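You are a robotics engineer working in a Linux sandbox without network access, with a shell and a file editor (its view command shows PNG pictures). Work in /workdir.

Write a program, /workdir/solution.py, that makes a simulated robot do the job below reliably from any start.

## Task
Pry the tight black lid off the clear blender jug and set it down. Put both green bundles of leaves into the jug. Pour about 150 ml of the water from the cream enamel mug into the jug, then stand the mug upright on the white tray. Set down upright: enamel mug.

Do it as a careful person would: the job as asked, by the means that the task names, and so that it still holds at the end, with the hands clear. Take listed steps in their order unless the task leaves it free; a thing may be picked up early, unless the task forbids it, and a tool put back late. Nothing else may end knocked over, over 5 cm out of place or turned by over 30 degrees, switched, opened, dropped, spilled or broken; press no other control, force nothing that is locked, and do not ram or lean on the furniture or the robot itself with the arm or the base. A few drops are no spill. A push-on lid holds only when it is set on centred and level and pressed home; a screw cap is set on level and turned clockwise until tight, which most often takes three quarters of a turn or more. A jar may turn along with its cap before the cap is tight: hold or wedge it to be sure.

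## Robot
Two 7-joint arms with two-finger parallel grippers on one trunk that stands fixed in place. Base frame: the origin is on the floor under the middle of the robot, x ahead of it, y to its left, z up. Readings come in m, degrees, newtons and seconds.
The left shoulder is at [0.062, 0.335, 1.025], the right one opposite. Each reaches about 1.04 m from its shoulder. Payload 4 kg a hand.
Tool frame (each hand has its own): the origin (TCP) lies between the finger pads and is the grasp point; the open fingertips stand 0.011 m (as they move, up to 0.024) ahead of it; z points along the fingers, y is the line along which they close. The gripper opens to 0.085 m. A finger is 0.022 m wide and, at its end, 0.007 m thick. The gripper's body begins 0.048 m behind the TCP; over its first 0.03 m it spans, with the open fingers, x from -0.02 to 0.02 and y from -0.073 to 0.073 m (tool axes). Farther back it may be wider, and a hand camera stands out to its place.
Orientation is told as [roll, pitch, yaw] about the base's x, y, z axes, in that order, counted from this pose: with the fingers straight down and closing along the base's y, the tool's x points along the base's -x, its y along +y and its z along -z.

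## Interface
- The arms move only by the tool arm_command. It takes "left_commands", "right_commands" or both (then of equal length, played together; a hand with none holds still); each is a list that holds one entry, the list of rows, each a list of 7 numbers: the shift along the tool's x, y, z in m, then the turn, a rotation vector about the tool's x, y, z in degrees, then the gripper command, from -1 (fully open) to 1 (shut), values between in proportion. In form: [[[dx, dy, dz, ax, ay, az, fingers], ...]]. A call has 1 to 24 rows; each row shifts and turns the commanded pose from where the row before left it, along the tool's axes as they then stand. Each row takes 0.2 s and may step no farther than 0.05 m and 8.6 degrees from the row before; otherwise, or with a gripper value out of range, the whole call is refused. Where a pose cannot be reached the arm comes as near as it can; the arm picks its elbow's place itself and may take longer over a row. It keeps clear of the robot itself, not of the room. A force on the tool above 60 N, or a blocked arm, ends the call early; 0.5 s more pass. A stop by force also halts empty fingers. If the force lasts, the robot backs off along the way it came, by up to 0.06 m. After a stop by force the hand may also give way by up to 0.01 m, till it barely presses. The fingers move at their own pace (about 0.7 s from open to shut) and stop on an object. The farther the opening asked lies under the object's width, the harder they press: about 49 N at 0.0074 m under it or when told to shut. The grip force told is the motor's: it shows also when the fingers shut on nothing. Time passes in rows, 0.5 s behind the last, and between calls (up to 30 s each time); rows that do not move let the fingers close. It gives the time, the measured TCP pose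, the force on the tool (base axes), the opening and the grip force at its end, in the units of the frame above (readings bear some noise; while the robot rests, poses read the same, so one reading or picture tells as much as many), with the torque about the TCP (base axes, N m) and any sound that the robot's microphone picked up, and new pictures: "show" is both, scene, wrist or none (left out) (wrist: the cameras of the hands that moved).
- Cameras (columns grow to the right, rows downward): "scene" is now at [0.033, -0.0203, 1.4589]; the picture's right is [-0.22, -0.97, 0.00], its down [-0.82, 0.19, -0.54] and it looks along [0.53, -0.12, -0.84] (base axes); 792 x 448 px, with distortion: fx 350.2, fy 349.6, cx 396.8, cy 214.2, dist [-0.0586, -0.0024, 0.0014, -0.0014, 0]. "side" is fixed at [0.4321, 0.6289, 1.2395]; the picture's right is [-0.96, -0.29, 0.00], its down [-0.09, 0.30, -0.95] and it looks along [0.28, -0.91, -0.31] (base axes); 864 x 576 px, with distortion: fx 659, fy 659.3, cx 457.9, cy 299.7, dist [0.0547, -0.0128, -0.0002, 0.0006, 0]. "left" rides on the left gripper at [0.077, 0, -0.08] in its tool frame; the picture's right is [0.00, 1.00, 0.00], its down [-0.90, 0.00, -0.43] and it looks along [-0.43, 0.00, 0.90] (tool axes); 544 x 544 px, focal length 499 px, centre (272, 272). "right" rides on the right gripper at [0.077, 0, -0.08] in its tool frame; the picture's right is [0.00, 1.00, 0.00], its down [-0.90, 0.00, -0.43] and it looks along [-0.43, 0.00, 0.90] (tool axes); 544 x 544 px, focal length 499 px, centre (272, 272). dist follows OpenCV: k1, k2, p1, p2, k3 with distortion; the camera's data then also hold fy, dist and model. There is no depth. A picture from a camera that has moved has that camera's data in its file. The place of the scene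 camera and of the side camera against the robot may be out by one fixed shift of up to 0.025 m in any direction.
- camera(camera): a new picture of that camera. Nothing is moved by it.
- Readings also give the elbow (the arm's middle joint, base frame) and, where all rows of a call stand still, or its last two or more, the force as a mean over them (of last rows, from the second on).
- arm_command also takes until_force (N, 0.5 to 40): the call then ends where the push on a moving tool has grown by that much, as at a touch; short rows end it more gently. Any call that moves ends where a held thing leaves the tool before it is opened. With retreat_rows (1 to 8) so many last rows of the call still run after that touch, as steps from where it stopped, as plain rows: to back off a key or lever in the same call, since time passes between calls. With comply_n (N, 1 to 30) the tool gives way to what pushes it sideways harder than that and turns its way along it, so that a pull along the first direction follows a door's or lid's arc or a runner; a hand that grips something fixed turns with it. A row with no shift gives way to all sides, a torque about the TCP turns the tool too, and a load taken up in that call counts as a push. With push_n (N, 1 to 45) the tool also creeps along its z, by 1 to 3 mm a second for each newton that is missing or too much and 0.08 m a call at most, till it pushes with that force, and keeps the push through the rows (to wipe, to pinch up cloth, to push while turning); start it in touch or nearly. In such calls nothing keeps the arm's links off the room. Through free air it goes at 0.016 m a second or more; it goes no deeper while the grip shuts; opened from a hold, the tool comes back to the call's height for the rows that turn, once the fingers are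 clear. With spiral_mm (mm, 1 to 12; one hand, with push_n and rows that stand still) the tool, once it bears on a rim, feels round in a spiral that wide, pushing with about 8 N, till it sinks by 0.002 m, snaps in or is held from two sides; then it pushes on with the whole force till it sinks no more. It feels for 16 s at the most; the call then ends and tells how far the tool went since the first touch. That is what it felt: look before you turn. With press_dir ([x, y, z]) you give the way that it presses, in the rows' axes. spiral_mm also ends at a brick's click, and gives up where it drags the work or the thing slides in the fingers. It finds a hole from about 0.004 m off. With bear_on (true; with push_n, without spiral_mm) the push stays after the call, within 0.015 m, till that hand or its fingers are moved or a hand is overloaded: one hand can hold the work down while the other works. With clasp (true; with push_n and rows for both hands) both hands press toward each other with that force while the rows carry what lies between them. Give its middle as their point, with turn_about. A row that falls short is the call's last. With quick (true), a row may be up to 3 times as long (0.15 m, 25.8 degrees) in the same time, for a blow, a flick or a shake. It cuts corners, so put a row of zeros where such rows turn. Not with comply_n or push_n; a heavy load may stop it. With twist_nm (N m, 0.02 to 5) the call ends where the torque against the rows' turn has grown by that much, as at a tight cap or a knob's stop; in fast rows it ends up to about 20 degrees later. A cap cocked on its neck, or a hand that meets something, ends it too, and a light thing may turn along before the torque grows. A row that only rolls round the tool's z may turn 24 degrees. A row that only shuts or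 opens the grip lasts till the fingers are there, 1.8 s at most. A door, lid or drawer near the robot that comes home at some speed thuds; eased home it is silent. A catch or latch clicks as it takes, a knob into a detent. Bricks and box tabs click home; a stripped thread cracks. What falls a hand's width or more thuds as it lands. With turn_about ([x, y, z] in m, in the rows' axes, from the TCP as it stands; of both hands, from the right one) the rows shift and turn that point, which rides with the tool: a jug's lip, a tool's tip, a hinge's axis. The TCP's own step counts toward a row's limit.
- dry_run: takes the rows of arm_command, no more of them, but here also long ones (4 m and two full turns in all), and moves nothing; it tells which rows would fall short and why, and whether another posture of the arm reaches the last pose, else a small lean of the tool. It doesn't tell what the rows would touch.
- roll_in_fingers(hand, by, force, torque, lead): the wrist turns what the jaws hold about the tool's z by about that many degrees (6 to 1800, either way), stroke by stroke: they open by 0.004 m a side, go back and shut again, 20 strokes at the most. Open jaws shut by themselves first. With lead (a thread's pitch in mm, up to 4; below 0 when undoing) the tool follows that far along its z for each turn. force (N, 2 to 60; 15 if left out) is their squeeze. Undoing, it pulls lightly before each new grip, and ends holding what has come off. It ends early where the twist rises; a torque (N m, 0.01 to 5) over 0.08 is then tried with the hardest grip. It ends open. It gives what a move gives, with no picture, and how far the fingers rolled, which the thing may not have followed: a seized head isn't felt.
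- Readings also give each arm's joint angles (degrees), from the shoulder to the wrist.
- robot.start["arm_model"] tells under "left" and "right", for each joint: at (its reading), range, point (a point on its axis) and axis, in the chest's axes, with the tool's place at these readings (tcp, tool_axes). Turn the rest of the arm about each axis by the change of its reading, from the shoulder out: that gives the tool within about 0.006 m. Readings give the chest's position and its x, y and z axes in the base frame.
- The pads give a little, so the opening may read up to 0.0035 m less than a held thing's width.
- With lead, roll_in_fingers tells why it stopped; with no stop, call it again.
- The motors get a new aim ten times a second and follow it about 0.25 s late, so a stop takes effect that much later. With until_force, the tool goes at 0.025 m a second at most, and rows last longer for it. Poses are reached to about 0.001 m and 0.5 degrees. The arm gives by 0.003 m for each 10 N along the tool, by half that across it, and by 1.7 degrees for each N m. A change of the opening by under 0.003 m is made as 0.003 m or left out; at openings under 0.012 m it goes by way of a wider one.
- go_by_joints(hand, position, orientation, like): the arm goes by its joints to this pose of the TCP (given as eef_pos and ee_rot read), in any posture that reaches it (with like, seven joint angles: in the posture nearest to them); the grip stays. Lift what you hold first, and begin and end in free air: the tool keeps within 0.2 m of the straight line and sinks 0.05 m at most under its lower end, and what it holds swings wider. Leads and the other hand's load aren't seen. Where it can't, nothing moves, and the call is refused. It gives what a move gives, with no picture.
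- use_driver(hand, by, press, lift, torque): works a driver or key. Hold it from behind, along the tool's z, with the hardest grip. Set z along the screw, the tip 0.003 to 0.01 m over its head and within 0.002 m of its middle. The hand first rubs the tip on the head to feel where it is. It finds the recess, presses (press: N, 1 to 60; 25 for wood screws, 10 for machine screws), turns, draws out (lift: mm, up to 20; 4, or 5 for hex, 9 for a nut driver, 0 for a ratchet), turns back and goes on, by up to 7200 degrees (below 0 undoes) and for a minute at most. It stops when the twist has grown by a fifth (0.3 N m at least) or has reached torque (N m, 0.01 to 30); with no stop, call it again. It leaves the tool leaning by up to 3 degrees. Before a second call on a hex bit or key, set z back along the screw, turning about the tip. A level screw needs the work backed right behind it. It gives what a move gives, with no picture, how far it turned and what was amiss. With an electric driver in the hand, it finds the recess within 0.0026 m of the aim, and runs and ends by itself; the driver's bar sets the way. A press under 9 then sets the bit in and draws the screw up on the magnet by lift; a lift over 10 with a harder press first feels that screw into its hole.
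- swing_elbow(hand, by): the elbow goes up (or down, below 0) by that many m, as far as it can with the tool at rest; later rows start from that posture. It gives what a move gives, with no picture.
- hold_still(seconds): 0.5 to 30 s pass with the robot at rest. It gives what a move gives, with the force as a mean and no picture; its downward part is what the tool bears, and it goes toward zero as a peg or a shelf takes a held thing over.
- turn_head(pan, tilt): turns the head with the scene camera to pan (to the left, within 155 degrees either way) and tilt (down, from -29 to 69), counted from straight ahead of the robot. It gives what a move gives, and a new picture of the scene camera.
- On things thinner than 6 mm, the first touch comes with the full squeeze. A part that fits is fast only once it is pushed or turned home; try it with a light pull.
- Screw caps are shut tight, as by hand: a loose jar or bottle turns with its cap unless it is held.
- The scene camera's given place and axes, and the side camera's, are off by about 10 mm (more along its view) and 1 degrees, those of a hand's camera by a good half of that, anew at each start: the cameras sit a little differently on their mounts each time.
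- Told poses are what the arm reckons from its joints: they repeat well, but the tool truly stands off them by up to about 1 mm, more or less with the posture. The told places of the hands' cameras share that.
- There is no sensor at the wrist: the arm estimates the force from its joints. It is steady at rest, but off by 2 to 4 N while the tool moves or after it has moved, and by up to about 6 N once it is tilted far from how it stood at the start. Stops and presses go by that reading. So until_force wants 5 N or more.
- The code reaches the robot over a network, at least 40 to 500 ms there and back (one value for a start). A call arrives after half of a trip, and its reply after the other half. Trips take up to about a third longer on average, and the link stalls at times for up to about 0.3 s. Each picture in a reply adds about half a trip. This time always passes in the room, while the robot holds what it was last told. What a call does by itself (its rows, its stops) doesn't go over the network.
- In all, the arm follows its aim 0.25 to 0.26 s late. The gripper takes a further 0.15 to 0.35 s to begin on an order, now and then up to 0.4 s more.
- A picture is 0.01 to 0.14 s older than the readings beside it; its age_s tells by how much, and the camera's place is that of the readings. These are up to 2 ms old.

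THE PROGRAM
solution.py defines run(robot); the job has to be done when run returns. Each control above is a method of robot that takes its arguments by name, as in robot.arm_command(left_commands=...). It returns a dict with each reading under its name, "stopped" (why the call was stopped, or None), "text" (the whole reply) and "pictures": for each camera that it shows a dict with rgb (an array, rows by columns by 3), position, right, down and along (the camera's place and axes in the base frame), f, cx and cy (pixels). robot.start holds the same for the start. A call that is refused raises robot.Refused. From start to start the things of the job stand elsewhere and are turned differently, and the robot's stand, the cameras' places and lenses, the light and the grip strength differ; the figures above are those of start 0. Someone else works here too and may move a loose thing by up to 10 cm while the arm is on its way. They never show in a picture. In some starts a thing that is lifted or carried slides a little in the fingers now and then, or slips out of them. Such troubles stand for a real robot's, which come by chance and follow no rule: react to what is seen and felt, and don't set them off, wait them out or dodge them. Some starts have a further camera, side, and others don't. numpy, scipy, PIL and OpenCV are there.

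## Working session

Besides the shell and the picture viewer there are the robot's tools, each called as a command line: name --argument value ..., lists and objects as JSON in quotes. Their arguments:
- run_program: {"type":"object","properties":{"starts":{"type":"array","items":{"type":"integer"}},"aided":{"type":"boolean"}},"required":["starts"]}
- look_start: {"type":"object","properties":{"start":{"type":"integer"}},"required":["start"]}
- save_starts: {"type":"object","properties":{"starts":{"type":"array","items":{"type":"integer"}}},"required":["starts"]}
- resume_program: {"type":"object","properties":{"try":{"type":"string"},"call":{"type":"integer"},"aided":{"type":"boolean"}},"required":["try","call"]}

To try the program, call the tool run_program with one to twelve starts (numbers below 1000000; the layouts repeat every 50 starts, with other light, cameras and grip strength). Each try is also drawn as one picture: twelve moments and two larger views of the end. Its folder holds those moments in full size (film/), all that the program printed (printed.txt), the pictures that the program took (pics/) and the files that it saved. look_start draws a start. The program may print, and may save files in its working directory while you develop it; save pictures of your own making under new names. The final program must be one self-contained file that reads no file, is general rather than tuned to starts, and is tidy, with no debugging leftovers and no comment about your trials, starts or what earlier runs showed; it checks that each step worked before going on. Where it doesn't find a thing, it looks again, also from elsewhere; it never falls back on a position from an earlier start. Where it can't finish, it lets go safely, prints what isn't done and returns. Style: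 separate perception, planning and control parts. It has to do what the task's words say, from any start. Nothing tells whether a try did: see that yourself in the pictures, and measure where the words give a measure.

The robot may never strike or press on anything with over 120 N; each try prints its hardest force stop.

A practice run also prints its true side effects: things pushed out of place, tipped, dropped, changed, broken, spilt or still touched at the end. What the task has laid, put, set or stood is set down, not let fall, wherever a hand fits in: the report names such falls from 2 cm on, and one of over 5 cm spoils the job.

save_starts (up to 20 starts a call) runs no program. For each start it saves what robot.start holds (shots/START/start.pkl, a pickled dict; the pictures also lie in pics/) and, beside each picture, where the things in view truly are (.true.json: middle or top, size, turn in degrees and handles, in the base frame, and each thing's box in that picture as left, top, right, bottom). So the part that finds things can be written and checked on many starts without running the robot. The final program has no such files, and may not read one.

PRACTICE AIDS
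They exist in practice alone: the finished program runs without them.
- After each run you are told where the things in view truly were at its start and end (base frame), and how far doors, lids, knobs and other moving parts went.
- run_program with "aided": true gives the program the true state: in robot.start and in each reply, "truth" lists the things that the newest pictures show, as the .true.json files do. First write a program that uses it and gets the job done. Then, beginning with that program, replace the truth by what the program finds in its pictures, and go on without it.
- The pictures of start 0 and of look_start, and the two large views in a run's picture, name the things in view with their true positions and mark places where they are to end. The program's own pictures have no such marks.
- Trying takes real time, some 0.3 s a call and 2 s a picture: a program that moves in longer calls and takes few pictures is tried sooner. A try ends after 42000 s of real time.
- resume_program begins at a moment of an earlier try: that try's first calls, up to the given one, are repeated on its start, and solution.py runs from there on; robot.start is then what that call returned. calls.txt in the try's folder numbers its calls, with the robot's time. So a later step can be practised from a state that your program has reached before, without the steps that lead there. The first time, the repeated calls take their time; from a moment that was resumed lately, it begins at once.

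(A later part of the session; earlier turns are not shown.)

```bash
cd /workdir; cat src/a_head.py src/b_geom.py; cat dev/overlay.py
```

```text
"""Pry the lid off a blender jug, put two bundles of leaves in, pour in 150 ml of water
and stand the mug on the tray.

Parts, in order: dimensions, geometry, perception, planning, control, the job.
Lengths are in metres and angles in degrees. A pose is a 4 x 4 matrix in the base frame.
"""
import itertools
from contextlib import suppress
from dataclasses import dataclass, field, replace
from functools import partial

import cv2
import numpy as np
from scipy import ndimage
from scipy.optimize import brentq, least_squares
from scipy.spatial import cKDTree
from scipy.spatial.transform import Rotation

# ======================================================================================
# Dimensions
# ======================================================================================


@dataclass(frozen=True)
class Vessel:
    """A round vessel. Its frame is at its foot, with x toward the handle."""
    foot_r: float
    rim_r: float
    height: float
    handle_r: float            # from the axis to the middle of the handle's upright bar
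    handle_z: tuple            # heights of the handle's lower and upper bar
    bar_r: float
    wall: float = 0.003

    @property
    def bars(self):
        low, high = self.handle_z
        corners = np.array([(self.foot_r, 0, low), (self.handle_r, 0, low),
                            (self.handle_r, 0, high), (self.rim_r + 0.008, 0, high)])
        return list(zip(corners, corners[1:]))


JUG = Vessel(0.043, 0.0585, 0.185, 0.093, (0.048, 0.162), 0.0075)
MUG = Vessel(0.038, 0.040, 0.090, 0.063, (0.022, 0.073), 0.005)
JUG_FLOOR = 0.022              # with the blades
MUG_FLOOR, MUG_BORE = 0.003, 0.0368
WATER_ML, WATER_TOLERANCE = 150.0, 10.0

LID_R, LID_PLATE, LID_HEIGHT = 0.061, 0.012, 0.036
KNOB_R, KNOB_TOP_R = 0.0195, 0.018
BUNDLE_LENGTH, BUNDLE_R = 0.15, 0.021
LONE_BUNDLE_TOP = JUG_FLOOR + BUNDLE_LENGTH    # as high as a single bundle can stand in the jug

COUNTER_Z, COUNTER_DEPTH = 0.76, 0.47
OVEN_FRONT, OVEN_BACK = 0.08, 0.44             # behind the counter's front edge
TRAY_HALF, TRAY_FLOOR_Z, TRAY_RIM_Z = np.array([0.19, 0.12]), 0.764, 0.776
BOX_HALF, BOX_TOP_Z = np.array([0.13, 0.09]), 0.83

FULL_OPENING = 0.085
PAD_CORNERS = ((-0.007, 0.0), (0.009, 0.0))    # (x, z from the tip) of its innermost and top points
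PAD_EDGE_X = -0.011
CAMERA_PLACE, CAMERA_DIP = np.array([0.077, 0.0, -0.08]), 25.5
UP = np.array([0.0, 0.0, 1.0])


class Failed(Exception):
    """A step could not be done."""


class Refused(Failed):
    """The robot did not take a call."""


class NoWay(Failed):
    """An arm has no free way to where it should go."""


class Missing(Failed):
    """A thing was not found."""


class Slipped(Failed):
    """A held thing left the fingers."""


# ======================================================================================
# Geometry
# ======================================================================================

def unit(vector):
    vector = np.asarray(vector, float)
    return vector / np.maximum(np.linalg.norm(vector, axis=-1, keepdims=True), 1e-12)


def wrap(angle):
    return (angle + 180.0) % 360.0 - 180.0


def heading(azimuth, dip=0.0):
    """Unit vector at this azimuth, dipping below the horizon by dip."""
    azimuth, dip = np.radians(azimuth), np.radians(dip)
    return np.array([np.cos(azimuth) * np.cos(dip), np.sin(azimuth) * np.cos(dip), -np.sin(dip)])


def azimuth_of(vector):
    return float(np.degrees(np.arctan2(vector[1], vector[0])))


def at_height(point, z):
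    return np.array([point[0], point[1], z])


def distance_2d(a, b):
    return float(np.hypot(a[0] - b[0], a[1] - b[1]))


def turn(axis, angle):
    return Rotation.from_rotvec(unit(axis) * np.radians(angle)).as_matrix()


def make_pose(position, axes=np.eye(3)):
    pose = np.eye(4)
    pose[:3, :3], pose[:3, 3] = axes, position
    return pose


def standing_pose(foot, yaw):
    return make_pose(foot, turn(UP, yaw))


def tool_axes(azimuth, dip):
    """Fingers along heading(azimuth, dip), closing horizontally, the camera on top."""
    along, closing = heading(azimuth, dip), heading(azimuth - 90)
    return np.column_stack([np.cross(closing, along), closing, along])


def shifted(pose, offset):
    return make_pose(pose[:3, 3] + offset, pose[:3, :3])


def backed_off(pose, distance):
    return shifted(pose, -distance * pose[:3, 2])


def transform(pose, points):
    """Points (n, 3) carried by one pose or by an array of poses."""
    return points @ np.swapaxes(pose[..., :3, :3], -1, -2) + pose[..., None, :3, 3]


def turn_between(a, b):
    """Rotation vectors in radians, in base axes, that take poses a to poses b."""
    change = b[..., :3, :3] @ np.swapaxes(a[..., :3, :3], -1, -2)
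    vectors = Rotation.from_matrix(change.reshape(-1, 3, 3)).as_rotvec()
    return vectors.reshape(change.shape[:-1])


def separation(a, b):
    """Distance and angle between poses."""
    return (np.linalg.norm(b[..., :3, 3] - a[..., :3, 3], axis=-1),
            np.degrees(np.linalg.norm(turn_between(a, b), axis=-1)))


def densify(keys, step, turn_step):
    """Evenly spaced poses along paths given by their key poses (..., keys, 4, 4)."""
    poses = [keys[..., 0, :, :]]
    for index in range(1, keys.shape[-3]):
        a, b = keys[..., index - 1, :, :], keys[..., index, :, :]
        distance, angle = separation(a, b)
        count = int(np.ceil(max(np.max(distance) / step, np.max(angle) / turn_step, 1e-6)))
        rotation = Rotation.from_rotvec(turn_between(a, b).reshape(-1, 3) / count).as_matrix()
        rotation = rotation.reshape(a.shape[:-2] + (3, 3))
        for _ in range(count):
            pose = poses[-1].copy()
            pose[..., :3, :3] = rotation @ pose[..., :3, :3]
            pose[..., :3, 3] += (b[..., :3, 3] - a[..., :3, 3]) / count
            poses.append(pose)
    return np.stack(poses, axis=-3)



# ---------------- development overlay ----------------
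import pickle,time,warnings,sys,traceback
warnings.simplefilter('ignore')
np.set_printoptions(precision=4,suppress=True,linewidth=200)
LOG=open('log.txt','w');REC=[];TRUTH={};ST={'n':0,'job':None,'cpu':time.process_time()}
def log(*a):
    j=ST['job'];t=j.link.readings.get('time_s',0) if j else 0
    print(f"[{ST['n']} t={t:.0f}]",*a,file=LOG,flush=True)
def short(v):
    if isinstance(v,View): return f'view{v.n}'
    if isinstance(v,np.ndarray) and v.shape==(4,4):
        z=v[:3,2];return f'P({v[0,3]:.3f},{v[1,3]:.3f},{v[2,3]:.3f} x@{azimuth_of(v[:3,0]):.0f} z@{azimuth_of(z):.0f}/{-np.degrees(np.arcsin(z[2])):.0f})'
    if isinstance(v,np.ndarray): return str(v) if v.size<10 else f'arr{v.shape}'
    if isinstance(v,(list,tuple)): return '['+', '.join(short(x) for x in v[:6])+']'
    if isinstance(v,(float,np.floating)): return f'{v:.4g}'
    if isinstance(v,Vessel): return 'JUG' if v is JUG else 'MUG'
    if isinstance(v,Pour): return f'pour az{v.azimuth} pt{v.point}'
    if isinstance(v,Plan): return f'plan c={v.cost:.2f} {short(v.keys)} q={v.first.round()} {short(v.detail) if not isinstance(v.detail,list) else ""}'
    if isinstance(v,Hand): return v.side
    return str(v)[:60]
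def note(o):
    out=[];nb=0
    for t in o.get('truth') or []:
        k=t['name']
        if not any(w in k for w in('blender jug','blender lid','bundle','enamel','draining')): continue
        v=np.array([*t.get('centre',t.get('top')),t.get('yaw',0),t.get('tilt',0)],float)
        if 'draining' in k: v[2]=0
        if 'bundle' in k:
            seen=TRUTH.setdefault('bundles',[])
            if not any(np.abs(v[:3]-s[:3]).max()<0.004 for s in seen): out.append(f'bundle {v}');seen.append(v)
            continue
        if k not in TRUTH or np.abs((TRUTH[k]-v)*[1,1,1,.001,.001]).max()>0.0025: out.append(f'{k} {v}');TRUTH[k]=v
    if out: log('   TRUTH',*out)
_call=Link.call
def call(self,name,**a):
    try: r=_call(self,name,**a)
    except Refused as e:
        h=a.get('hand');log('    REFUSED',e,h and self.readings[h+'_joint angles'],h and np.round(a['like']),h and self.readings[h+'_eef_pos'],h and np.round(a['position'],3));raise
    ST['n']+=1;note(r)
    if name=='arm_command':
        s='left' if 'left_commands' in a else 'right';rows=a[s+'_commands'][0]
        if ST.get('verbose',1): log('    ',s[0],len(rows),'p',np.array(r[s+'_eef_pos']),'F',r[s+'_ft_force'],'open %.4f'%((1-rows[-1][6])/2*.085),'gap',r[s+'_finger_gap'],r[s+'_grip_force'],r['stopped'] or '',r.get('heard') or '')
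    elif r.get('stopped') or r.get('heard'): log('    ',name,r.get('stopped'),r.get('heard'))
    return r
Link.call=call
_vinit=View.__init__
def vinit(self,picture,mount_error=np.eye(4)):
    _vinit(self,picture,mount_error);self.n=ST['n']
    self.src=(dict(picture,rgb=cv2.imencode('.png',np.asarray(picture['rgb']))[1]),mount_error)
View.__init__=vinit
def pack(v):
    if isinstance(v,View): return ('VIEW',v.n,v.src)
    if isinstance(v,Vessel): return 'JUG' if v is JUG else 'MUG'
    if isinstance(v,(list,tuple)): return [pack(x) for x in v]
    return v
def spy(name):
    f=globals()[name]
    def g(*a,**k):
        r=f(*a,**k);log('  ',name,short(a[:3]),'->',short(r));REC.append((name,pack(a),pack(r),{k:np.copy(v) for k,v in TRUTH.items()}));return r
    globals()[name]=g
for _n in 'find_counter_front find_oven_side find_tray find_box spot_mug find_rim find_lid find_handle find_bundles find_leaves fit_held_mug find_water'.split(): spy(_n)
SNAP=[]
def snapshot(job,name):
    import copy
    hands={h.side:({k:v for k,v in h.__dict__.items() if k not in('link','arm')},h.arm.__dict__) for h in(job.left,job.right)}
    rest={k:v for k,v in job.__dict__.items() if k not in('link','left','right','world')}
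    if rest.get('watch'): rest['watch']=(rest['watch'][0].side,*rest['watch'][1:])
    SNAP.append((ST['n'],name,pickle.dumps((hands,job.world.__dict__,rest,TRUTH))))
def restore(robot,blob):
    hands,world,rest,truth=pickle.loads(blob);TRUTH.update(truth)
    job=Job.__new__(Job);job.link=Link(robot);job.__dict__.update(rest);job.world=World();job.world.__dict__.update(world)
    for side,(d,arm) in hands.items():
        h=Hand.__new__(Hand);h.__dict__.update(d);h.link=job.link;h.arm=Arm.__new__(Arm);h.arm.__dict__.update(arm);setattr(job,side,h)
    if job.watch: job.watch=(getattr(job,job.watch[0]),*job.watch[1:])
    ST['job']=job;return job
def spym(cls,name,enter=False):
    f=getattr(cls,name)
    def g(self,*a,**k):
        if enter: log('==',name);snapshot(self,name)
        c=time.process_time();r=f(self,*a,**k)
        if not enter: log(' ',name,short([x for x in a if isinstance(x,(str,Hand,np.ndarray))]),'->',short(r),'cpu %.1f'%(time.process_time()-c))
        return r
    g.__name__=name;setattr(cls,name,g)
for _n in 'survey pry_lid set_lid_down load_bundle pour_water stand_mug return_jug recover carry_jug take_bundle take_mug insert_bundle put_back tip_mug'.split(): spym(Job,_n,True)
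for _n in 'travel workable measure_water'.split(): spym(Job,_n)
_reach=Job.reach
def reach(self,hand,options,what,without=(),from_here=False):
    r=_reach(self,hand,options,what,without,from_here)
    if from_here: log('  reach',what,short(r))
    return r
Job.reach=reach
_jinit=Job.__init__
def jinit(self,robot):
    _jinit(self,robot);ST['job']=self;note(robot.start)
Job.__init__=jinit
_print=print
def print(*a,**k):
    e=sys.exc_info()[1]
    if e is not None and not isinstance(e,Failed) and 'file' not in k: log(traceback.format_exc())
    if 'file' not in k: log('PRINT',*a);_print(f"[{ST['n']}]",*a)
    else: _print(*a,**k)
_run=run
def run(robot):
    try:
        if 'RESUME' in globals():
            ST['n']=RESUME[0];experiment(restore(robot,RESUME[1]))
        else: _run(robot)
    except Exception: print('CRASH')
    pickle.dump(REC,open('rec.pkl','wb'));pickle.dump(SNAP,open('snap.pkl','wb'));log('cpu total',time.process_time()-ST['cpu'])
```

```bash
cd /workdir; cat src/c_perc.py
```

```text
# ======================================================================================
# Perception
# ======================================================================================

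class View:
    """A picture with its camera; mount_error corrects the camera's told pose."""

    def __init__(self, picture, mount_error=np.eye(4)):
        self.rgb = cv2.GaussianBlur(np.asarray(picture["rgb"], np.float32), (0, 0), 0.7) + 6
        self.light = np.log(self.rgb.mean(axis=2))
        red, green, blue = np.log(np.moveaxis(self.rgb, 2, 0))
        self.yellow = (red + green) / 2 - blue
        self.leaf = np.clip(np.minimum(green - blue - 0.3, 2 * (green - red + 0.06)) / 0.15, 0, 1)
        self.wood = np.clip(np.minimum(red - blue - 0.6, 2 * (red - green - 0.08)) / 0.15, 0, 1)
        axes = np.column_stack([picture["right"], picture["down"], picture["along"]])
        self.pose = make_pose(picture["position"], Rotation.from_matrix(axes).as_matrix()) @ mount_error
        self.eye = self.pose[:3, 3]
        self.focal = np.array([picture["f"], picture.get("fy", picture["f"])])
        self.centre = np.array([picture["cx"], picture["cy"]]) - 0.5
        self.radial = np.array(picture.get("dist", [0.0, 0.0])[:2])

    def project(self, points):
        local = (points - self.eye) @ self.pose[:3, :3]
        flat = local[..., :2] / np.maximum(local[..., 2:], 1e-3)
        if self.radial.any():
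            square = np.minimum(flat[..., :1] ** 2 + flat[..., 1:] ** 2, 2.2)
            flat = flat * (1 + square * (self.radial[0] + square * self.radial[1]))
        return self.centre + self.focal * flat

    def sample(self, image, points):
        """The image's values where the points show; NaN outside the picture."""
        pixels = np.clip(self.project(points), -9, 9999).astype(np.float32)
        count = pixels.size // 2
        rows = np.resize(pixels, (count // 1024 + 1, 1024, 2))
        values = cv2.remap(image, rows, None, cv2.INTER_LINEAR, borderValue=np.nan)
        return values.ravel()[:count].reshape(pixels.shape[:-1])

    def contrast(self, brighter, darker, softness=0.2, image=None):
        """From -1 to 1 for each pair of points: how clearly the first is the brighter."""
        image = self.light if image is None else image
        step = self.sample(image, brighter) - self.sample(image, darker)
        return np.nan_to_num(step / (np.abs(step) + softness))


def grid(*axes):
    return np.stack(np.meshgrid(*axes, indexing="ij"), -1).reshape(-1, len(axes))


def ticks(middle, span, pitch):
    return middle + pitch * np.arange(-round(span / pitch), round(span / pitch) + 1)


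def scores_of(score, trials):
    return np.concatenate([score(trials[index:index + 4000]) for index in range(0, len(trials), 4000)])


def best_of(score, trials):
    """The row of trials that scores highest, and its score."""
    scores = scores_of(score, trials)
    return trials[np.argmax(scores)], float(scores.max())


def peaks(score, trials, apart, count):
    """The best rows of trials that lie well apart, each with its score."""
    scores = scores_of(score, trials)
    for _ in range(count):
        if len(trials):
            best = trials[np.argmax(scores)]
            yield best, float(scores.max())
            others = np.linalg.norm(trials - best, axis=1) > apart
            trials, scores = trials[others], scores[others]


def climb(score, guess, pitches, rounds=4):
    """Refine a guess on ever finer grids."""
    value = 0.0
    for pitch in np.outer(0.5 ** np.arange(rounds), pitches):
        guess, value = best_of(score, grid(*[ticks(g, 3 * p, p) for g, p in zip(guess, pitch)]))
    return guess, value


def circle(radius, z, angles):
    angles = np.radians(angles)
    return np.stack(np.broadcast_arrays(radius * np.cos(angles), radius * np.sin(angles), z), -1)


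def laid_out(points, places):
    """Points of a thing at each of the places, given as rows (x, y) or (x, y, yaw)."""
    yaw = np.radians(places[:, 2:]) if places.shape[1] > 2 else 0.0
    x = places[:, :1] + np.cos(yaw) * points[:, 0] - np.sin(yaw) * points[:, 1]
    y = places[:, 1:2] + np.sin(yaw) * points[:, 0] + np.cos(yaw) * points[:, 1]
    return np.stack([x, y, np.broadcast_to(points[:, 2], x.shape)], -1)


def edge_score(view, brighter, darker, softness=0.2, image=None):
    """A score for places of a thing that shows these pairs of brighter and darker points."""
    return lambda places: view.contrast(laid_out(brighter, places), laid_out(darker, places),
                                        softness, image).mean(axis=-1)


def seen_from(view, score):
    """The score for round things, whose points are given with x away from the camera."""
    def turned(places):
        away = places - view.eye[:2]
        return score(np.column_stack([places, np.degrees(np.arctan2(away[:, 1], away[:, 0]))]))

    return turned


def outline(half, heights, spread):
    """Points round a rectangle that has been grown by spread; the corners are left out."""
    long, short = np.linspace(-0.85, 0.85, 9) * half[0], np.linspace(-0.8, 0.8, 6) * half[1]
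    sides = [grid(long, [-half[1] - spread, half[1] + spread], heights),
             grid([-half[0] - spread, half[0] + spread], short, heights)]
    return np.vstack(sides)


def around(near, span, pitch):
    return grid(ticks(near[0], span[0], pitch), ticks(near[1], span[1], pitch))


def fingertip_marks(picture):
    """Innermost column and top row of the two finger pads, seen dark against the floor."""
    gray = cv2.GaussianBlur(np.asarray(picture["rgb"], np.float32).mean(axis=2), (0, 0), 1.0)
    height, width = gray.shape
    floor = np.median(gray[height * 5 // 8:height * 7 // 8, width * 3 // 8:width * 5 // 8])
    dark = cv2.morphologyEx(np.uint8(gray < 0.5 * floor), cv2.MORPH_OPEN, np.ones((5, 5), np.uint8))
    dark[:height * 9 // 16] = 0
    labels = cv2.connectedComponents(dark)[1]
    marks = []
    for inward, half in ((1, labels[:, :width // 2]), (-1, labels[:, width // 2:])):
        low = half[-40:][half[-40:] > 0]
        if len(low) < 500:
            return None
        rows, columns = np.nonzero(labels == np.bincount(low).argmax())
        inner = np.sort(inward * columns)[-12:].mean() * inward
        marks += [inner + 0.5 * inward, np.sort(rows[np.abs(columns - inner) < 35])[:5].mean() - 0.5]
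    return np.array(marks)


def fit_mount_error(shots):
    """How the hand's camera sits off its told pose, from (picture, tool pose, gap) shots.

    The corners of the pads give the shift; the pads' long edges add the tilt."""
    shots = [(View(picture), tool, gap, fingertip_marks(picture)) for picture, tool, gap in shots]
    shots = [shot for shot in shots if shot[3] is not None]
    edges = []

    def as_pose(values):
        return make_pose(values[:3], Rotation.from_rotvec(values[3:], degrees=True).as_matrix())

    def pixels(view, tool, values, points):
        seen_as = view.pose @ np.linalg.inv(view.pose @ as_pose(values)) @ tool
        return view.project(transform(seen_as, np.array(points)))

    def misses(values):
        errors = [values / [0.004, 0.004, 0.006, 0.6, 0.6, 0.6]]
        for view, tool, gap, marks in shots:
            corners = [(x, side * gap / 2, fingertip_reach(gap) + z)
                       for side in (-1, 1) for x, z in PAD_CORNERS]
            errors.append((pixels(view, tool, values, corners)[range(4), [0, 1, 0, 1]] - marks) / 1.0)
        for view, tool, ends, found in edges:
            a, b = pixels(view, tool, values, ends)
            along = unit(b - a)
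            errors.append((found - a) @ [along[1], -along[0]] / 0.6)
        return np.concatenate(errors)

    def fit(values):
        return least_squares(misses, values, x_scale=[0.004] * 3 + [0.6] * 3, loss="soft_l1").x

    values = fit(np.zeros(6))
    for (view, tool, gap, _), side in itertools.product(shots, (-1, 1)):
        ends = [(PAD_EDGE_X, side * gap / 2, fingertip_reach(gap) - back) for back in (0.006, 0.034)]
        gray, found = view.rgb.mean(axis=2), []
        for column, row in np.linspace(*pixels(view, tool, values, ends), 24).round().astype(int):
            if 0 <= row < gray.shape[0] and 8 <= column < gray.shape[1] - 8:
                rise = np.clip(-side * np.diff(gray[row, column - 8:column + 9]), 0, None) ** 2
                found.append((column - 7.5 + rise @ np.arange(16) / (rise.sum() + 1e-6), row))
        edges.append((view, tool, ends, np.reshape(found, (-1, 2))))
    return as_pose(fit(values))


ALL_ROUND = np.arange(0, 360, 7.5)
CLEAR_LID = 0.37               # glints and the corners of pale things stay below this


def find_counter_front(view):
    """x of the dark counter's front edge, from that edge and the pale wall behind it."""
    def points(spread):
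        along = np.arange(-0.45, 0.45, 0.02)
        return np.vstack([grid([-spread], along, [COUNTER_Z]),
                          grid([COUNTER_DEPTH], along, [COUNTER_Z + spread])])

    trials = grid(np.arange(0.35, 0.75, 0.002), [0.0])
    return best_of(edge_score(view, points(0.005), points(-0.005), 0.4), trials)[0][0]


def find_oven_side(view, front, near, span):
    """y of the black oven's side, from its foot and its rear edge against the wall."""
    def points(spread):
        return np.vstack([grid([OVEN_BACK], [spread], np.arange(0.80, 1.12, 0.005)),
                          grid(np.arange(OVEN_FRONT + 0.02, OVEN_BACK - 0.05, 0.01), [spread], [COUNTER_Z])])

    shadows = np.minimum(view.light, np.percentile(view.light, 2) + 1.0)
    edges = [edge_score(view, points(0.005), points(-inside), 0.4, shadows) for inside in (0.005, 0.03)]
    trials = grid([front], ticks(near, span, 0.002))
    return best_of(lambda places: np.minimum(edges[0](places), edges[1](places)), trials)[0][1]


def find_rectangle(view, image, half, heights, near, span, yaws):
    """(x, y, yaw) of a rectangle that is bright in the image, and how clearly it shows."""
    def score(spread):
        return edge_score(view, outline(half, heights, -spread), outline(half, heights, spread), 0.4, image)

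    trials = grid(ticks(near[0], span[0], 0.016), ticks(near[1], span[1], 0.016), yaws)
    guess, _ = best_of(score(0.014), trials)
    guess, _ = climb(score(0.007), guess, [0.005, 0.005, 2], 2)
    return climb(score(0.003), guess, [0.002, 0.002, 0.6], 2)


def find_tray(view, near, span, yaws=np.arange(-90, 90, 6)):
    image = np.minimum(view.light + view.leaf, np.percentile(view.light, 70))
    return find_rectangle(view, image, TRAY_HALF, [TRAY_RIM_Z], near, span, yaws)


def find_box(view, near, span):
    return find_rectangle(view, view.wood, BOX_HALF, [COUNTER_Z, BOX_TOP_Z], near, span, [-6, 0, 6])


def spot_mug(view, near, span):
    """Roughly where the pale mug stands against the dark counter, and how clearly."""
    def points(spread):
        radius = MUG.rim_r + spread
        return np.vstack([grid([0], [-radius, radius], np.linspace(0.02, 0.08, 5)),
                          circle(radius, MUG.height + spread, np.arange(-60, 61, 20)),
                          circle(radius, -spread, np.arange(120, 241, 20))]) + COUNTER_Z * UP

    return best_of(seen_from(view, edge_score(view, points(-0.007), points(0.007), 0.4)),
                   around(near, span, 0.005))


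def rim_marks(vessel, spread):
    """Points on a vessel's pale rim and, in step with them, points inside and outside it."""
    middle, inner, outer = (circle(vessel.rim_r + offset, vessel.height, ALL_ROUND)
                            for offset in (-vessel.wall / 2, -vessel.wall - spread, spread))
    return np.vstack([middle, middle]), np.vstack([inner, outer])


def find_rim(view, vessel, near, span):
    """The foot of a vessel that stands near a point, by its rim, and how clearly that shows.

    Stretch by stretch, the rim is either brighter or yellower than what lies beside it."""
    def score(spread):
        def stretches(places):
            rim, beside = (laid_out(marks + near[2] * UP, places) for marks in rim_marks(vessel, spread))
            cues = np.array([view.contrast(rim, beside, 0.11, image) for image in (view.light, view.yellow)])
            return cues.reshape(2, len(places), 16, -1).mean(axis=3).max(axis=0).mean(axis=1)

        return stretches

    guess, _ = best_of(score(0.003), around(near, span, 0.002))
    guess, clarity = climb(score(0.0015), guess, [0.001, 0.001])
    return at_height(guess, near[2]), clarity


def find_lid(view, near, span):
    """The middle of the lid's underside, by its pale knob, and how clearly that shows.

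    The knob has to be brighter than the lid on every side and sharply round, the lid evenly dark."""
    angles, far_side, top_z = ALL_ROUND[::3], np.arange(-96, 97, 6), near[2] + LID_HEIGHT
    rings = [circle(0.012, top_z - 0.003, angles),
             circle(0.03, top_z - 0.01 + 0.01 * np.cos(np.radians(angles)), angles),
             circle(0.047, top_z - 0.02 + 0.005 * np.cos(np.radians(angles)), angles)]

    def rim(spread, count=len(far_side)):
        def weakest(places):
            inside, outside = (laid_out(circle(KNOB_TOP_R + offset, top_z, far_side), places)
                               for offset in (-spread, spread))
            return np.sort(view.contrast(inside, outside, 0.3), axis=-1)[:, :count].mean(axis=-1)

        return weakest

    def blob(places):
        knob, inner, outer = (laid_out(ring, places) for ring in rings)
        weakest = np.sort(view.contrast(knob, inner, 0.3), axis=-1)[:, :5].mean(axis=-1)
        uneven = np.abs(view.contrast(inner, outer, 0.5)).mean(axis=-1)
        return np.minimum(weakest, rim(0.005)(places)) - uneven

    def refined(guess, likeness):
        for spread in (0.004, 0.0015):
            guess, _ = climb(seen_from(view, rim(spread)), guess, [spread / 2] * 2, 3)
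        return at_height(guess, near[2]), (likeness + 2 * seen_from(view, rim(0.0015, 11))(guess[None])[0]) / 3

    return max((refined(*peak) for peak in peaks(seen_from(view, blob), around(near, span, 0.004), 0.025, 4)),
               key=lambda sighting: sighting[1])


def find_handle(vessel, sightings):
    """The azimuth of a pale handle, from (view, foot) pairs, and its lead over any other."""
    azimuths, total = np.arange(360.0), 0
    for (view, foot), bar in itertools.product(sightings, vessel.bars[1:]):
        line = laid_out(np.linspace(*bar, 10)[1:-1] + foot[2] * UP, grid([foot[0]], [foot[1]], azimuths))
        across = np.cross(unit(line[:, -1:] - line[:, :1]), unit(line - view.eye))
        sides = [np.mean([view.contrast(line + inner * side, line + outer * side)
                          for inner, outer in ((0, 1.5), (0.6, 1.4))], axis=0)
                 for side in (vessel.bar_r * unit(across), -vessel.bar_r * unit(across))]
        total += (np.clip(np.minimum(*sides), 0, 1) * np.linalg.norm(across, axis=-1)).mean(axis=1)
    total = ndimage.gaussian_filter1d(total, 1.5, mode="wrap")
    best = azimuths[np.argmax(total)]
    return wrap(best), total.max() - total[np.abs(wrap(azimuths - best)) > 15].max()


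def find_bundles(view, near, span, jug, pitch=0.003):
    """(x, y, yaw) of each bundle that lies near a point and at its height, outside the jug."""
    xs, ys, z = ticks(near[0], span[0], pitch), ticks(near[1], span[1], pitch), near[2]
    spots = grid(xs, ys, [z]).reshape(len(xs), len(ys), 3)
    green = np.nan_to_num(view.sample(view.leaf, spots)) > 0.5
    for height in np.linspace(0.03, JUG.height + 0.03, 7):
        offsets = np.cross(jug[:3, 3] + height * UP - view.eye, unit(spots - view.eye))
        green &= np.linalg.norm(offsets, axis=-1) > JUG.rim_r
    core = spots[ndimage.distance_transform_edt(green) * pitch > 0.012]
    along = np.linspace(-0.05, 0.05, 7)

    def points(spread):
        end = BUNDLE_LENGTH / 2 + spread
        return np.vstack([grid(along, [-BUNDLE_R - spread, BUNDLE_R + spread], [z]),
                          grid([-end, end], [-0.006, 0, 0.006], [z])])

    def score(places):
        edges = sum(edge_score(view, points(-spread), points(spread), 0.5, view.leaf)(places)
                    for spread in (0.003, 0.006, 0.01)) / 2
        return edges * np.nan_to_num(view.sample(view.leaf, laid_out(grid(along, [0], [z]), places))).mean(-1)

    found = []
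    while len(core) * pitch ** 2 > 0.0006 and len(found) < 2:
        yaws, places = np.arange(-90, 90, 8), core[::1 + len(core) // 600, :2]
        trials = np.column_stack([np.repeat(places, len(yaws), axis=0), np.tile(yaws, len(places))])
        place, clarity = climb(score, best_of(score, trials)[0], [0.002, 0.002, 2], 2)
        if clarity < 0.3:
            break
        found.append(place)
        ends = laid_out(grid([-0.06, 0.06], [0], [z]), place[None])[0]
        core = core[Rod(*ends, BUNDLE_R + 0.008).distance(core) > 0]
    return found


def bundle_lies_at(view, pose):
    """Whether it is green all along where a bundle should lie."""
    points = transform(pose, grid(np.linspace(-0.05, 0.05, 11), [-0.01, 0, 0.01], [0]))
    return np.nan_to_num(view.sample(view.leaf, points)).mean() > 0.92


def find_leaves(views, jug):
    """Points in the jug's upper half and over it where there may be leaves, in the jug's frame.

    All views but the first, from above, count only over the wall. Slivers are reflections."""
    across = ticks(0, 0.06, 0.004)
    points = grid(across, across, ticks(JUG.height, 0.08, 0.004))
    green = [view.sample(view.leaf, transform(jug, points)) > 0.5 for view in views]
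    filled = (green[0] & (np.all(green, axis=0) | (points[:, 2] < LONE_BUNDLE_TOP))
              & (np.hypot(points[:, 0], points[:, 1]) < JUG.rim_r))
    ball = np.linalg.norm(np.indices((7, 7, 7)) - 3, axis=0) < 3.1
    return points[ndimage.binary_opening(filled.reshape(len(across), len(across), -1), ball).ravel()]


def fit_held_mug(view, expected):
    """The mug's pose where it has slid in the fingers, by its rounded lip, and how clearly that shows.

    The lip is brighter than the mug's inside, and stands out stretch by stretch from the background."""
    bead, angles, axes = MUG.wall / 2, np.arange(0, 360, 5), expected[:3, :3]
    line = transform(expected, circle(MUG.rim_r - bead, MUG.height - bead, angles))
    outward = unit(np.cross(line - view.eye, circle(1, 0, angles + 90) @ axes.T))

    def score(spread):
        def both_sides(slides):
            lip = line + (slides @ axes.T)[:, None]
            outer, inner = (view.contrast(lip + (bead - spread) * side, lip + (bead + spread) * side, 0.1)
                            for side in (outward, -outward))
            return (np.abs(outer.reshape(len(slides), 12, -1).mean(axis=2)).mean(axis=1) + inner.mean(axis=1)) / 2

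        return both_sides

    slide, _ = best_of(score(0.0014), grid(*[ticks(0, 0.009, 0.0015)] * 2, ticks(-0.008, 0.016, 0.002)))
    for spread in (0.0008, 0.0004):
        slide, clarity = climb(score(spread), slide, [spread / 2, spread / 2, spread], 2)
    return shifted(expected, axes @ slide), clarity


def find_water(view, mug):
    """Millilitres in the held mug, by the bluish water's edge; the mug's pose; how clearly that shows.

    The water's middle also tells how far the mug has swung between the fingers, and leans aside."""
    lip, across = transform(mug, MUG.height * UP[None])[0], view.pose[:3, 0]
    turn_axes = np.array([across, unit(np.cross(UP, across))])
    blueness = np.log(view.rgb[..., 2] / view.rgb[..., 0])
    outward = circle(1, 0, azimuth_of(lip - view.eye) + np.arange(-135, 136, 3))

    def score(spread):
        def edge(trials):
            turns = Rotation.from_rotvec(trials[:, 1:] @ turn_axes, degrees=True)
            middles = (lip - (MUG.height - trials[:, :1]) * turns.apply(mug[:3, 2]))[:, None]
            clarity = view.contrast(middles + (MUG_BORE - spread) * outward,
                                    middles + (MUG_BORE + spread) * outward, 0.04, blueness).mean(axis=1)
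            return clarity * (1 - ((trials[:, 1:] / [25, 15]) ** 2).sum(axis=1))

        return edge

    trials = grid(np.arange(0, MUG.height - 0.01, 0.0012), ticks(0, 14, 0.7), ticks(0, 4, 0.7))
    (level, *angles), clarity = climb(score(0.0004), best_of(score(0.0008), trials)[0], [0.0004, 0.25, 0.25], 2)
    axes = Rotation.from_rotvec(angles @ turn_axes, degrees=True).as_matrix() @ mug[:3, :3]
    return (1e6 * np.pi * MUG_BORE ** 2 * (level - MUG_FLOOR), make_pose(lip - MUG.height * axes[:, 2], axes),
            clarity)
```

```bash
cd /workdir; cat src/g_base.py
```

```text
class Workspace:
    """The two hands and the world's model: going places and finding things."""

    def __init__(self, robot):
        self.link = Link(robot)
        self.left, self.right = Hand(self.link, "left"), Hand(self.link, "right")
        self.world = World()
        self.random = np.random.default_rng(0)
        self.setbacks = 0              # failed tries at the present step
        self.watch = None              # a hand with its camera on the jug, its pose and what it saw

    # ---- going places ----

    def other(self, hand):
        return self.left if hand is self.right else self.right

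    def other_arm(self, hand):
        other = self.other(hand)
        return other.arm.solids(other.joints, other.gap)

    def balls(self, hand):
        """The hand as it is, with what it holds."""
        load = {"lid": LID_BALLS, "mug": MUG_BALLS, "bundle": BUNDLE_BALLS}.get(hand.load)
        return np.vstack([hand_balls(hand.gap)] + ([] if load is None else [carried(load, hand.held)]))

    def travel(self, hand, plans, what):
        """Go through free air to the start of the first plan that has a way there.

        After a setback, the plans that would come first are put last, so that it isn't repeated."""
        hand.draw_back()
        solids = self.world.solids() + BODY + self.other_arm(hand)
        put_last = list(itertools.islice(plans, 2 * self.setbacks))
        for plan in itertools.chain(itertools.islice(plans, 6), put_last):
            route = find_route(hand.arm, hand.joints, plan.first, self.balls(hand), solids, self.random)
            if route:
                hand.go_by_joints(route, plan.keys[0])
                return plan
        raise NoWay(f"the {hand.side} arm has no way to {what}")

    def make_way(self, hand, planner, what, from_here=False):
        """Choose a plan and, unless it starts from here, go to its start.

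        The planner is given the other arm's solids. If none of its plans will do, that arm makes room."""
        while True:
            with suppress(NoWay):
                plans = iter(planner(self.other_arm(hand)))
                plan = first(plans) if from_here else self.travel(hand, plans, what)
                if plan:
                    return plan
            if self.other(hand).load or not self.park(self.other(hand)):
                raise NoWay(f"the {hand.side} arm has no way to {what}")

    def reach(self, hand, options, what, without=(), from_here=False):
        def planner(others):
            return search(hand.arm, hand.joints, options, self.balls(hand),
                          self.world.solids(*without) + BODY + others, from_here)

        return self.make_way(hand, planner, what, from_here)

    def park(self, hand):
        """Take the hand out to its side, where its camera sees only the floor; whether it moved."""
        side = 1 if hand is self.left else -1
        pose = make_pose([0.24, 0.9 * side, 1.08], tool_axes(72 * side, 45))
        away = separation(hand.pose, pose)[0] > 0.02
        if away:
            self.travel(hand, search(hand.arm, hand.joints, [Option([pose])], self.balls(hand), BODY), "rest")
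        return away

    def stand_aside(self, hand):
        """Take a free hand that is near the jug back to in front of its shoulder."""
        side = 1 if hand is self.left else -1
        if not hand.load and distance_2d(hand.pose[:3, 3], self.world.jug[:3, 3]) < 0.35:
            self.reach(hand, [Option([make_pose([0.42, y * side, 1.12], tool_axes(azimuth * side, 50))], -y)
                              for y in (0.25, 0.4) for azimuth in (-45, -15, 15)], "a place to wait")

    def calibrate(self, hand):
        self.park(hand)
        shots = []
        for opening in (0.025, 0.06, FULL_OPENING):
            hand.set_opening(opening)
            shots.append((hand.picture(), hand.pose, hand.gap))
        hand.mount_error = fit_mount_error(shots)

    # ---- finding things ----

    def look(self, hand, target, distances, dips, azimuth=None):
        hand.draw_back()
        if not hand.load and hand.opening < FULL_OPENING:
            hand.set_opening(FULL_OPENING)
        self.reach(hand, look_options(target, distances, dips, azimuth), "a place to look from")
        return hand.view()

    def overview(self, pan=-5):
        """The head's view of the whole counter, with free hands out of the way."""
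        for hand in (self.left, self.right):
            if not hand.load:
                self.park(hand)
        return View(self.link.call("turn_head", pan=pan, tilt=42)["pictures"]["scene"])

    def locate(self, name, near, spot, inspect):
        """Inspect the place where a thing should be; failing that, spot it anew from the head."""
        for pan, dips in ((-5, (85, 75, 65, 55)), (8, (70, 60, 80, 50)), (-18, (55, 45, 65))):
            for fresh in ([False, True] if near is not None else [True]):
                near = spot(self.overview(pan)) if fresh else near
                with suppress(NoWay):
                    found = None if near is None else inspect(near, dips)
                    if found is not None:
                        return found
            near = None
        raise Missing(f"the {name} was not found")

    @property
    def counter(self):
        """The middle of the counter's free part, and its half size."""
        return (self.world.front + 0.22, self.world.oven_side + 0.55), (0.21, 0.58)

    def with_handle(self, hand, vessel, view, foot, known):
        """A vessel's pose; known is its last one, if any.

        One that is new or has moved is looked at from more sides until its handle is clear."""
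        sightings = [(view, foot)]
        yaw, lead = find_handle(vessel, sightings)
        if known is not None and distance_2d(foot, known[:3, 3]) < 0.012:
            last = azimuth_of(known[:3, 0])
            return standing_pose(foot, yaw if lead > 0.35 and abs(wrap(yaw - last)) < 25 else last)
        for azimuth in (0, -45, 45):
            if lead < 0.35:
                middle = foot + 0.7 * vessel.height * UP
                sightings.append((self.look(hand, middle, (0.36, 0.42), (50, 60), azimuth), foot))
                yaw, lead = find_handle(vessel, sightings)
        if lead > 0.2:
            return standing_pose(foot, yaw)
        return None if known is None else make_pose(foot, known[:3, :3])

    def locate_room(self):
        """The counter, the oven and the wooden box, and roughly where all the rest is."""
        world, view = self.world, self.overview()
        world.front = find_counter_front(view)
        oven_side = find_oven_side(view, world.front, -0.55, 0.25)
        world.oven_side = oven_side + 0.05
        middle, half = self.counter
        tray, _ = find_tray(view, middle, half)
        box, _ = find_box(view, (middle[0], 0.4), (0.15, 0.3))
        world.mug = make_pose(at_height(spot_mug(view, middle, half)[0], COUNTER_Z))
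        world.jug = make_pose(at_height(self.spot_jug(view), COUNTER_Z))
        world.tray = standing_pose(at_height(tray, TRAY_FLOOR_Z), tray[2])
        world.bundles = self.sight_bundles(view, middle, half)

        corner = np.array([world.front + 0.25, world.oven_side + 0.2, COUNTER_Z])
        world.front = find_counter_front(self.look(self.right, corner, (0.58, 0.64), (55, 60), -15))
        rear_edge = np.array([world.front + OVEN_BACK, oven_side, 0.96])
        view = self.look(self.right, rear_edge, (0.6, 0.66), (25, 30), -25)
        world.oven_side = find_oven_side(view, world.front, oven_side, 0.08)
        view = self.look(self.left, at_height(box, BOX_TOP_Z), (0.45, 0.5), (70, 60, 50))
        box, _ = find_box(view, box, (0.06, 0.06))
        world.box = standing_pose(at_height(box, COUNTER_Z), box[2])

    def sight_tray(self, view, near):
        place, clarity = find_tray(view, near, (0.12, 0.12))
        return standing_pose(at_height(place, TRAY_FLOOR_Z), place[2]) if clarity > 0.3 else None

    def locate_tray(self):
        def inspect(near, dips):
            view = self.look(self.left, at_height(near, COUNTER_Z), (0.52, 0.58, 0.46), np.array(dips) - 10)
            return self.sight_tray(view, near)

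        self.world.tray = self.locate("tray", self.world.tray[:3, 3],
                                      lambda view: find_tray(view, *self.counter)[0], inspect)

    def spot_jug(self, view):
        middle, half = self.counter
        if self.world.lid_on:
            return find_lid(view, at_height(middle, COUNTER_Z + JUG.height), half)[0]
        return find_rim(view, JUG, at_height(middle, COUNTER_Z), half)[0]

    def sight_jug(self, view, near, span, partly_hidden=False):
        """The jug's foot if it shows clearly in this view, else None."""
        if self.world.lid_on:
            place, clarity = find_lid(view, near + JUG.height * UP, (span, span))
            return self.world.on_surface(place) if clarity > CLEAR_LID else None
        place, clarity = find_rim(view, JUG, near, (span, span))
        return self.world.on_surface(place) if clarity > (0.18 if partly_hidden else 0.28) else None

    def locate_jug(self):
        """Find the jug from above; returns the view that shows it."""
        world, known = self.world, self.world.jug if self.world.surveyed else None

        def inspect(near, dips):
            near = world.on_surface(near)
            world.jug = make_pose(near, world.jug[:3, :3])
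            view = self.look(self.right, near + (JUG.height + 0.015) * UP, (0.27, 0.23, 0.32), dips)
            foot = self.sight_jug(view, near, 0.12)
            if foot is None:
                return None
            world.jug = make_pose(foot, world.jug[:3, :3])
            pose = self.with_handle(self.right, JUG, view, foot, known)
            return None if pose is None else (pose, view)

        world.jug, view = self.locate("jug", world.jug[:3, 3], self.spot_jug, inspect)
        world.surveyed = True
        return view

    @property
    def watcher(self):
        """The hand that still has its camera on the open jug, if any."""
        if self.watch and separation(self.watch[0].pose, self.watch[1])[0] < 0.005:
            return self.watch[0]
        return None

    def look_at_mouth(self, hand, azimuths):
        """A slanting view that shows the open jug where it should be, and its foot in that view."""
        near = self.world.jug[:3, 3]
        for azimuth in azimuths:
            view = self.look(hand, near + JUG.height * UP, (0.36, 0.42, 0.3), (45, 55, 65), azimuth)
            foot = self.sight_jug(view, near, 0.03, partly_hidden=not self.world.bundles)
            if foot is not None and distance_2d(foot, near) < 0.012:
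                return view, foot
        raise Failed("the open jug does not show from the side")

    def watch_jug(self, hand):
        """Find the open jug and the leaves in it, and leave this hand's camera on it."""
        if self.watcher is hand:
            return
        self.stand_aside(self.left)
        views = [self.locate_jug()]
        if hand is self.left:
            self.stand_aside(self.right)
        elif not self.world.bundles:
            views.append(self.look_at_mouth(hand, (-45, -15))[0])
        view, foot = self.look_at_mouth(hand, (45, 15, 75) if hand is self.right else (-45, -15, -75))
        self.world.leaves = find_leaves([*views, view], self.world.jug)
        self.watch = hand, hand.pose, foot

    def locate_lid(self):
        """Find the loose lid, on the jug's rim or lower down."""
        world = self.world

        def inspect(near, dips):
            for level in (world.seated_lid[:3, 3], world.on_surface(near)):
                view = self.look(self.right, level + LID_HEIGHT * UP, (0.32, 0.27, 0.38), dips)
                place, clarity = find_lid(view, level, (0.06, 0.06) if level[2] > 0.9 else (0.16, 0.16))
                if clarity > CLEAR_LID:
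                    return make_pose(place if level[2] > 0.9 else world.on_surface(place))
            return None

        def spot(view):
            return find_lid(view, at_height(self.counter[0], COUNTER_Z), self.counter[1])[0]

        world.lid = self.locate("lid", world.lid[:3, 3], spot, inspect)

    def locate_mug(self):
        world, known = self.world, self.world.mug if self.world.surveyed else None

        def inspect(near, dips):
            near = world.on_surface(near)
            world.mug = make_pose(near, world.mug[:3, :3])
            view = self.look(self.left, near + MUG.height * UP, (0.26, 0.22, 0.32), dips)
            foot, clarity = find_rim(view, MUG, near, (0.12, 0.12))
            return self.with_handle(self.left, MUG, view, foot, known) if clarity > 0.45 else None

        world.mug = self.locate("mug", world.mug[:3, 3], lambda view: spot_mug(view, *self.counter)[0], inspect)

    def sight_bundles(self, view, near, half):
        """The poses of the bundles that lie about; what shows through the jug doesn't count."""
        height = self.world.on_surface(near)[2] + BUNDLE_R
        places = find_bundles(view, at_height(near, height), half, self.world.jug)
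        return [standing_pose(self.world.on_surface(place) + BUNDLE_R * UP, place[2]) for place in places]

    def nearest_hand(self, point):
        return self.left if point[1] > -0.12 else self.right

    def locate_bundles(self):
        """Look where the bundles should be, then from the head, then all along the counter."""
        world = self.world

        def middle_of(poses):
            close = [pose[:3, 3] for pose in poses if distance_2d(pose[:3, 3], poses[0][:3, 3]) < 0.12]
            return np.mean(close, axis=0) if close else None

        def inspect(near, dips):
            view = self.look(self.nearest_hand(near), near, (0.3, 0.26, 0.36), dips)
            return self.sight_bundles(view, near, (0.2, 0.2)) or None

        def sweep():
            for y, azimuth in itertools.product(world.jug[1, 3] + np.array([0, 0.3, -0.2, 0.6]), (-45, 45)):
                spot = np.array([world.front + 0.25, max(y, world.oven_side + 0.15), COUNTER_Z])
                with suppress(NoWay):
                    view = self.look(self.nearest_hand(spot), spot, (0.5, 0.56), (70, 60, 50), azimuth)
                    near = middle_of(self.sight_bundles(view, spot, (0.25, 0.3)))
                    if near is not None:
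                        return inspect(near, (85, 75, 65, 55)) or self.sight_bundles(view, near, (0.2, 0.2))
            raise Missing("no bundle was found")

        try:
            world.bundles = self.locate("bundle", middle_of(world.bundles),
                                        lambda view: middle_of(self.sight_bundles(view, *self.counter)), inspect)
        except Missing:
            world.bundles = sweep()
```

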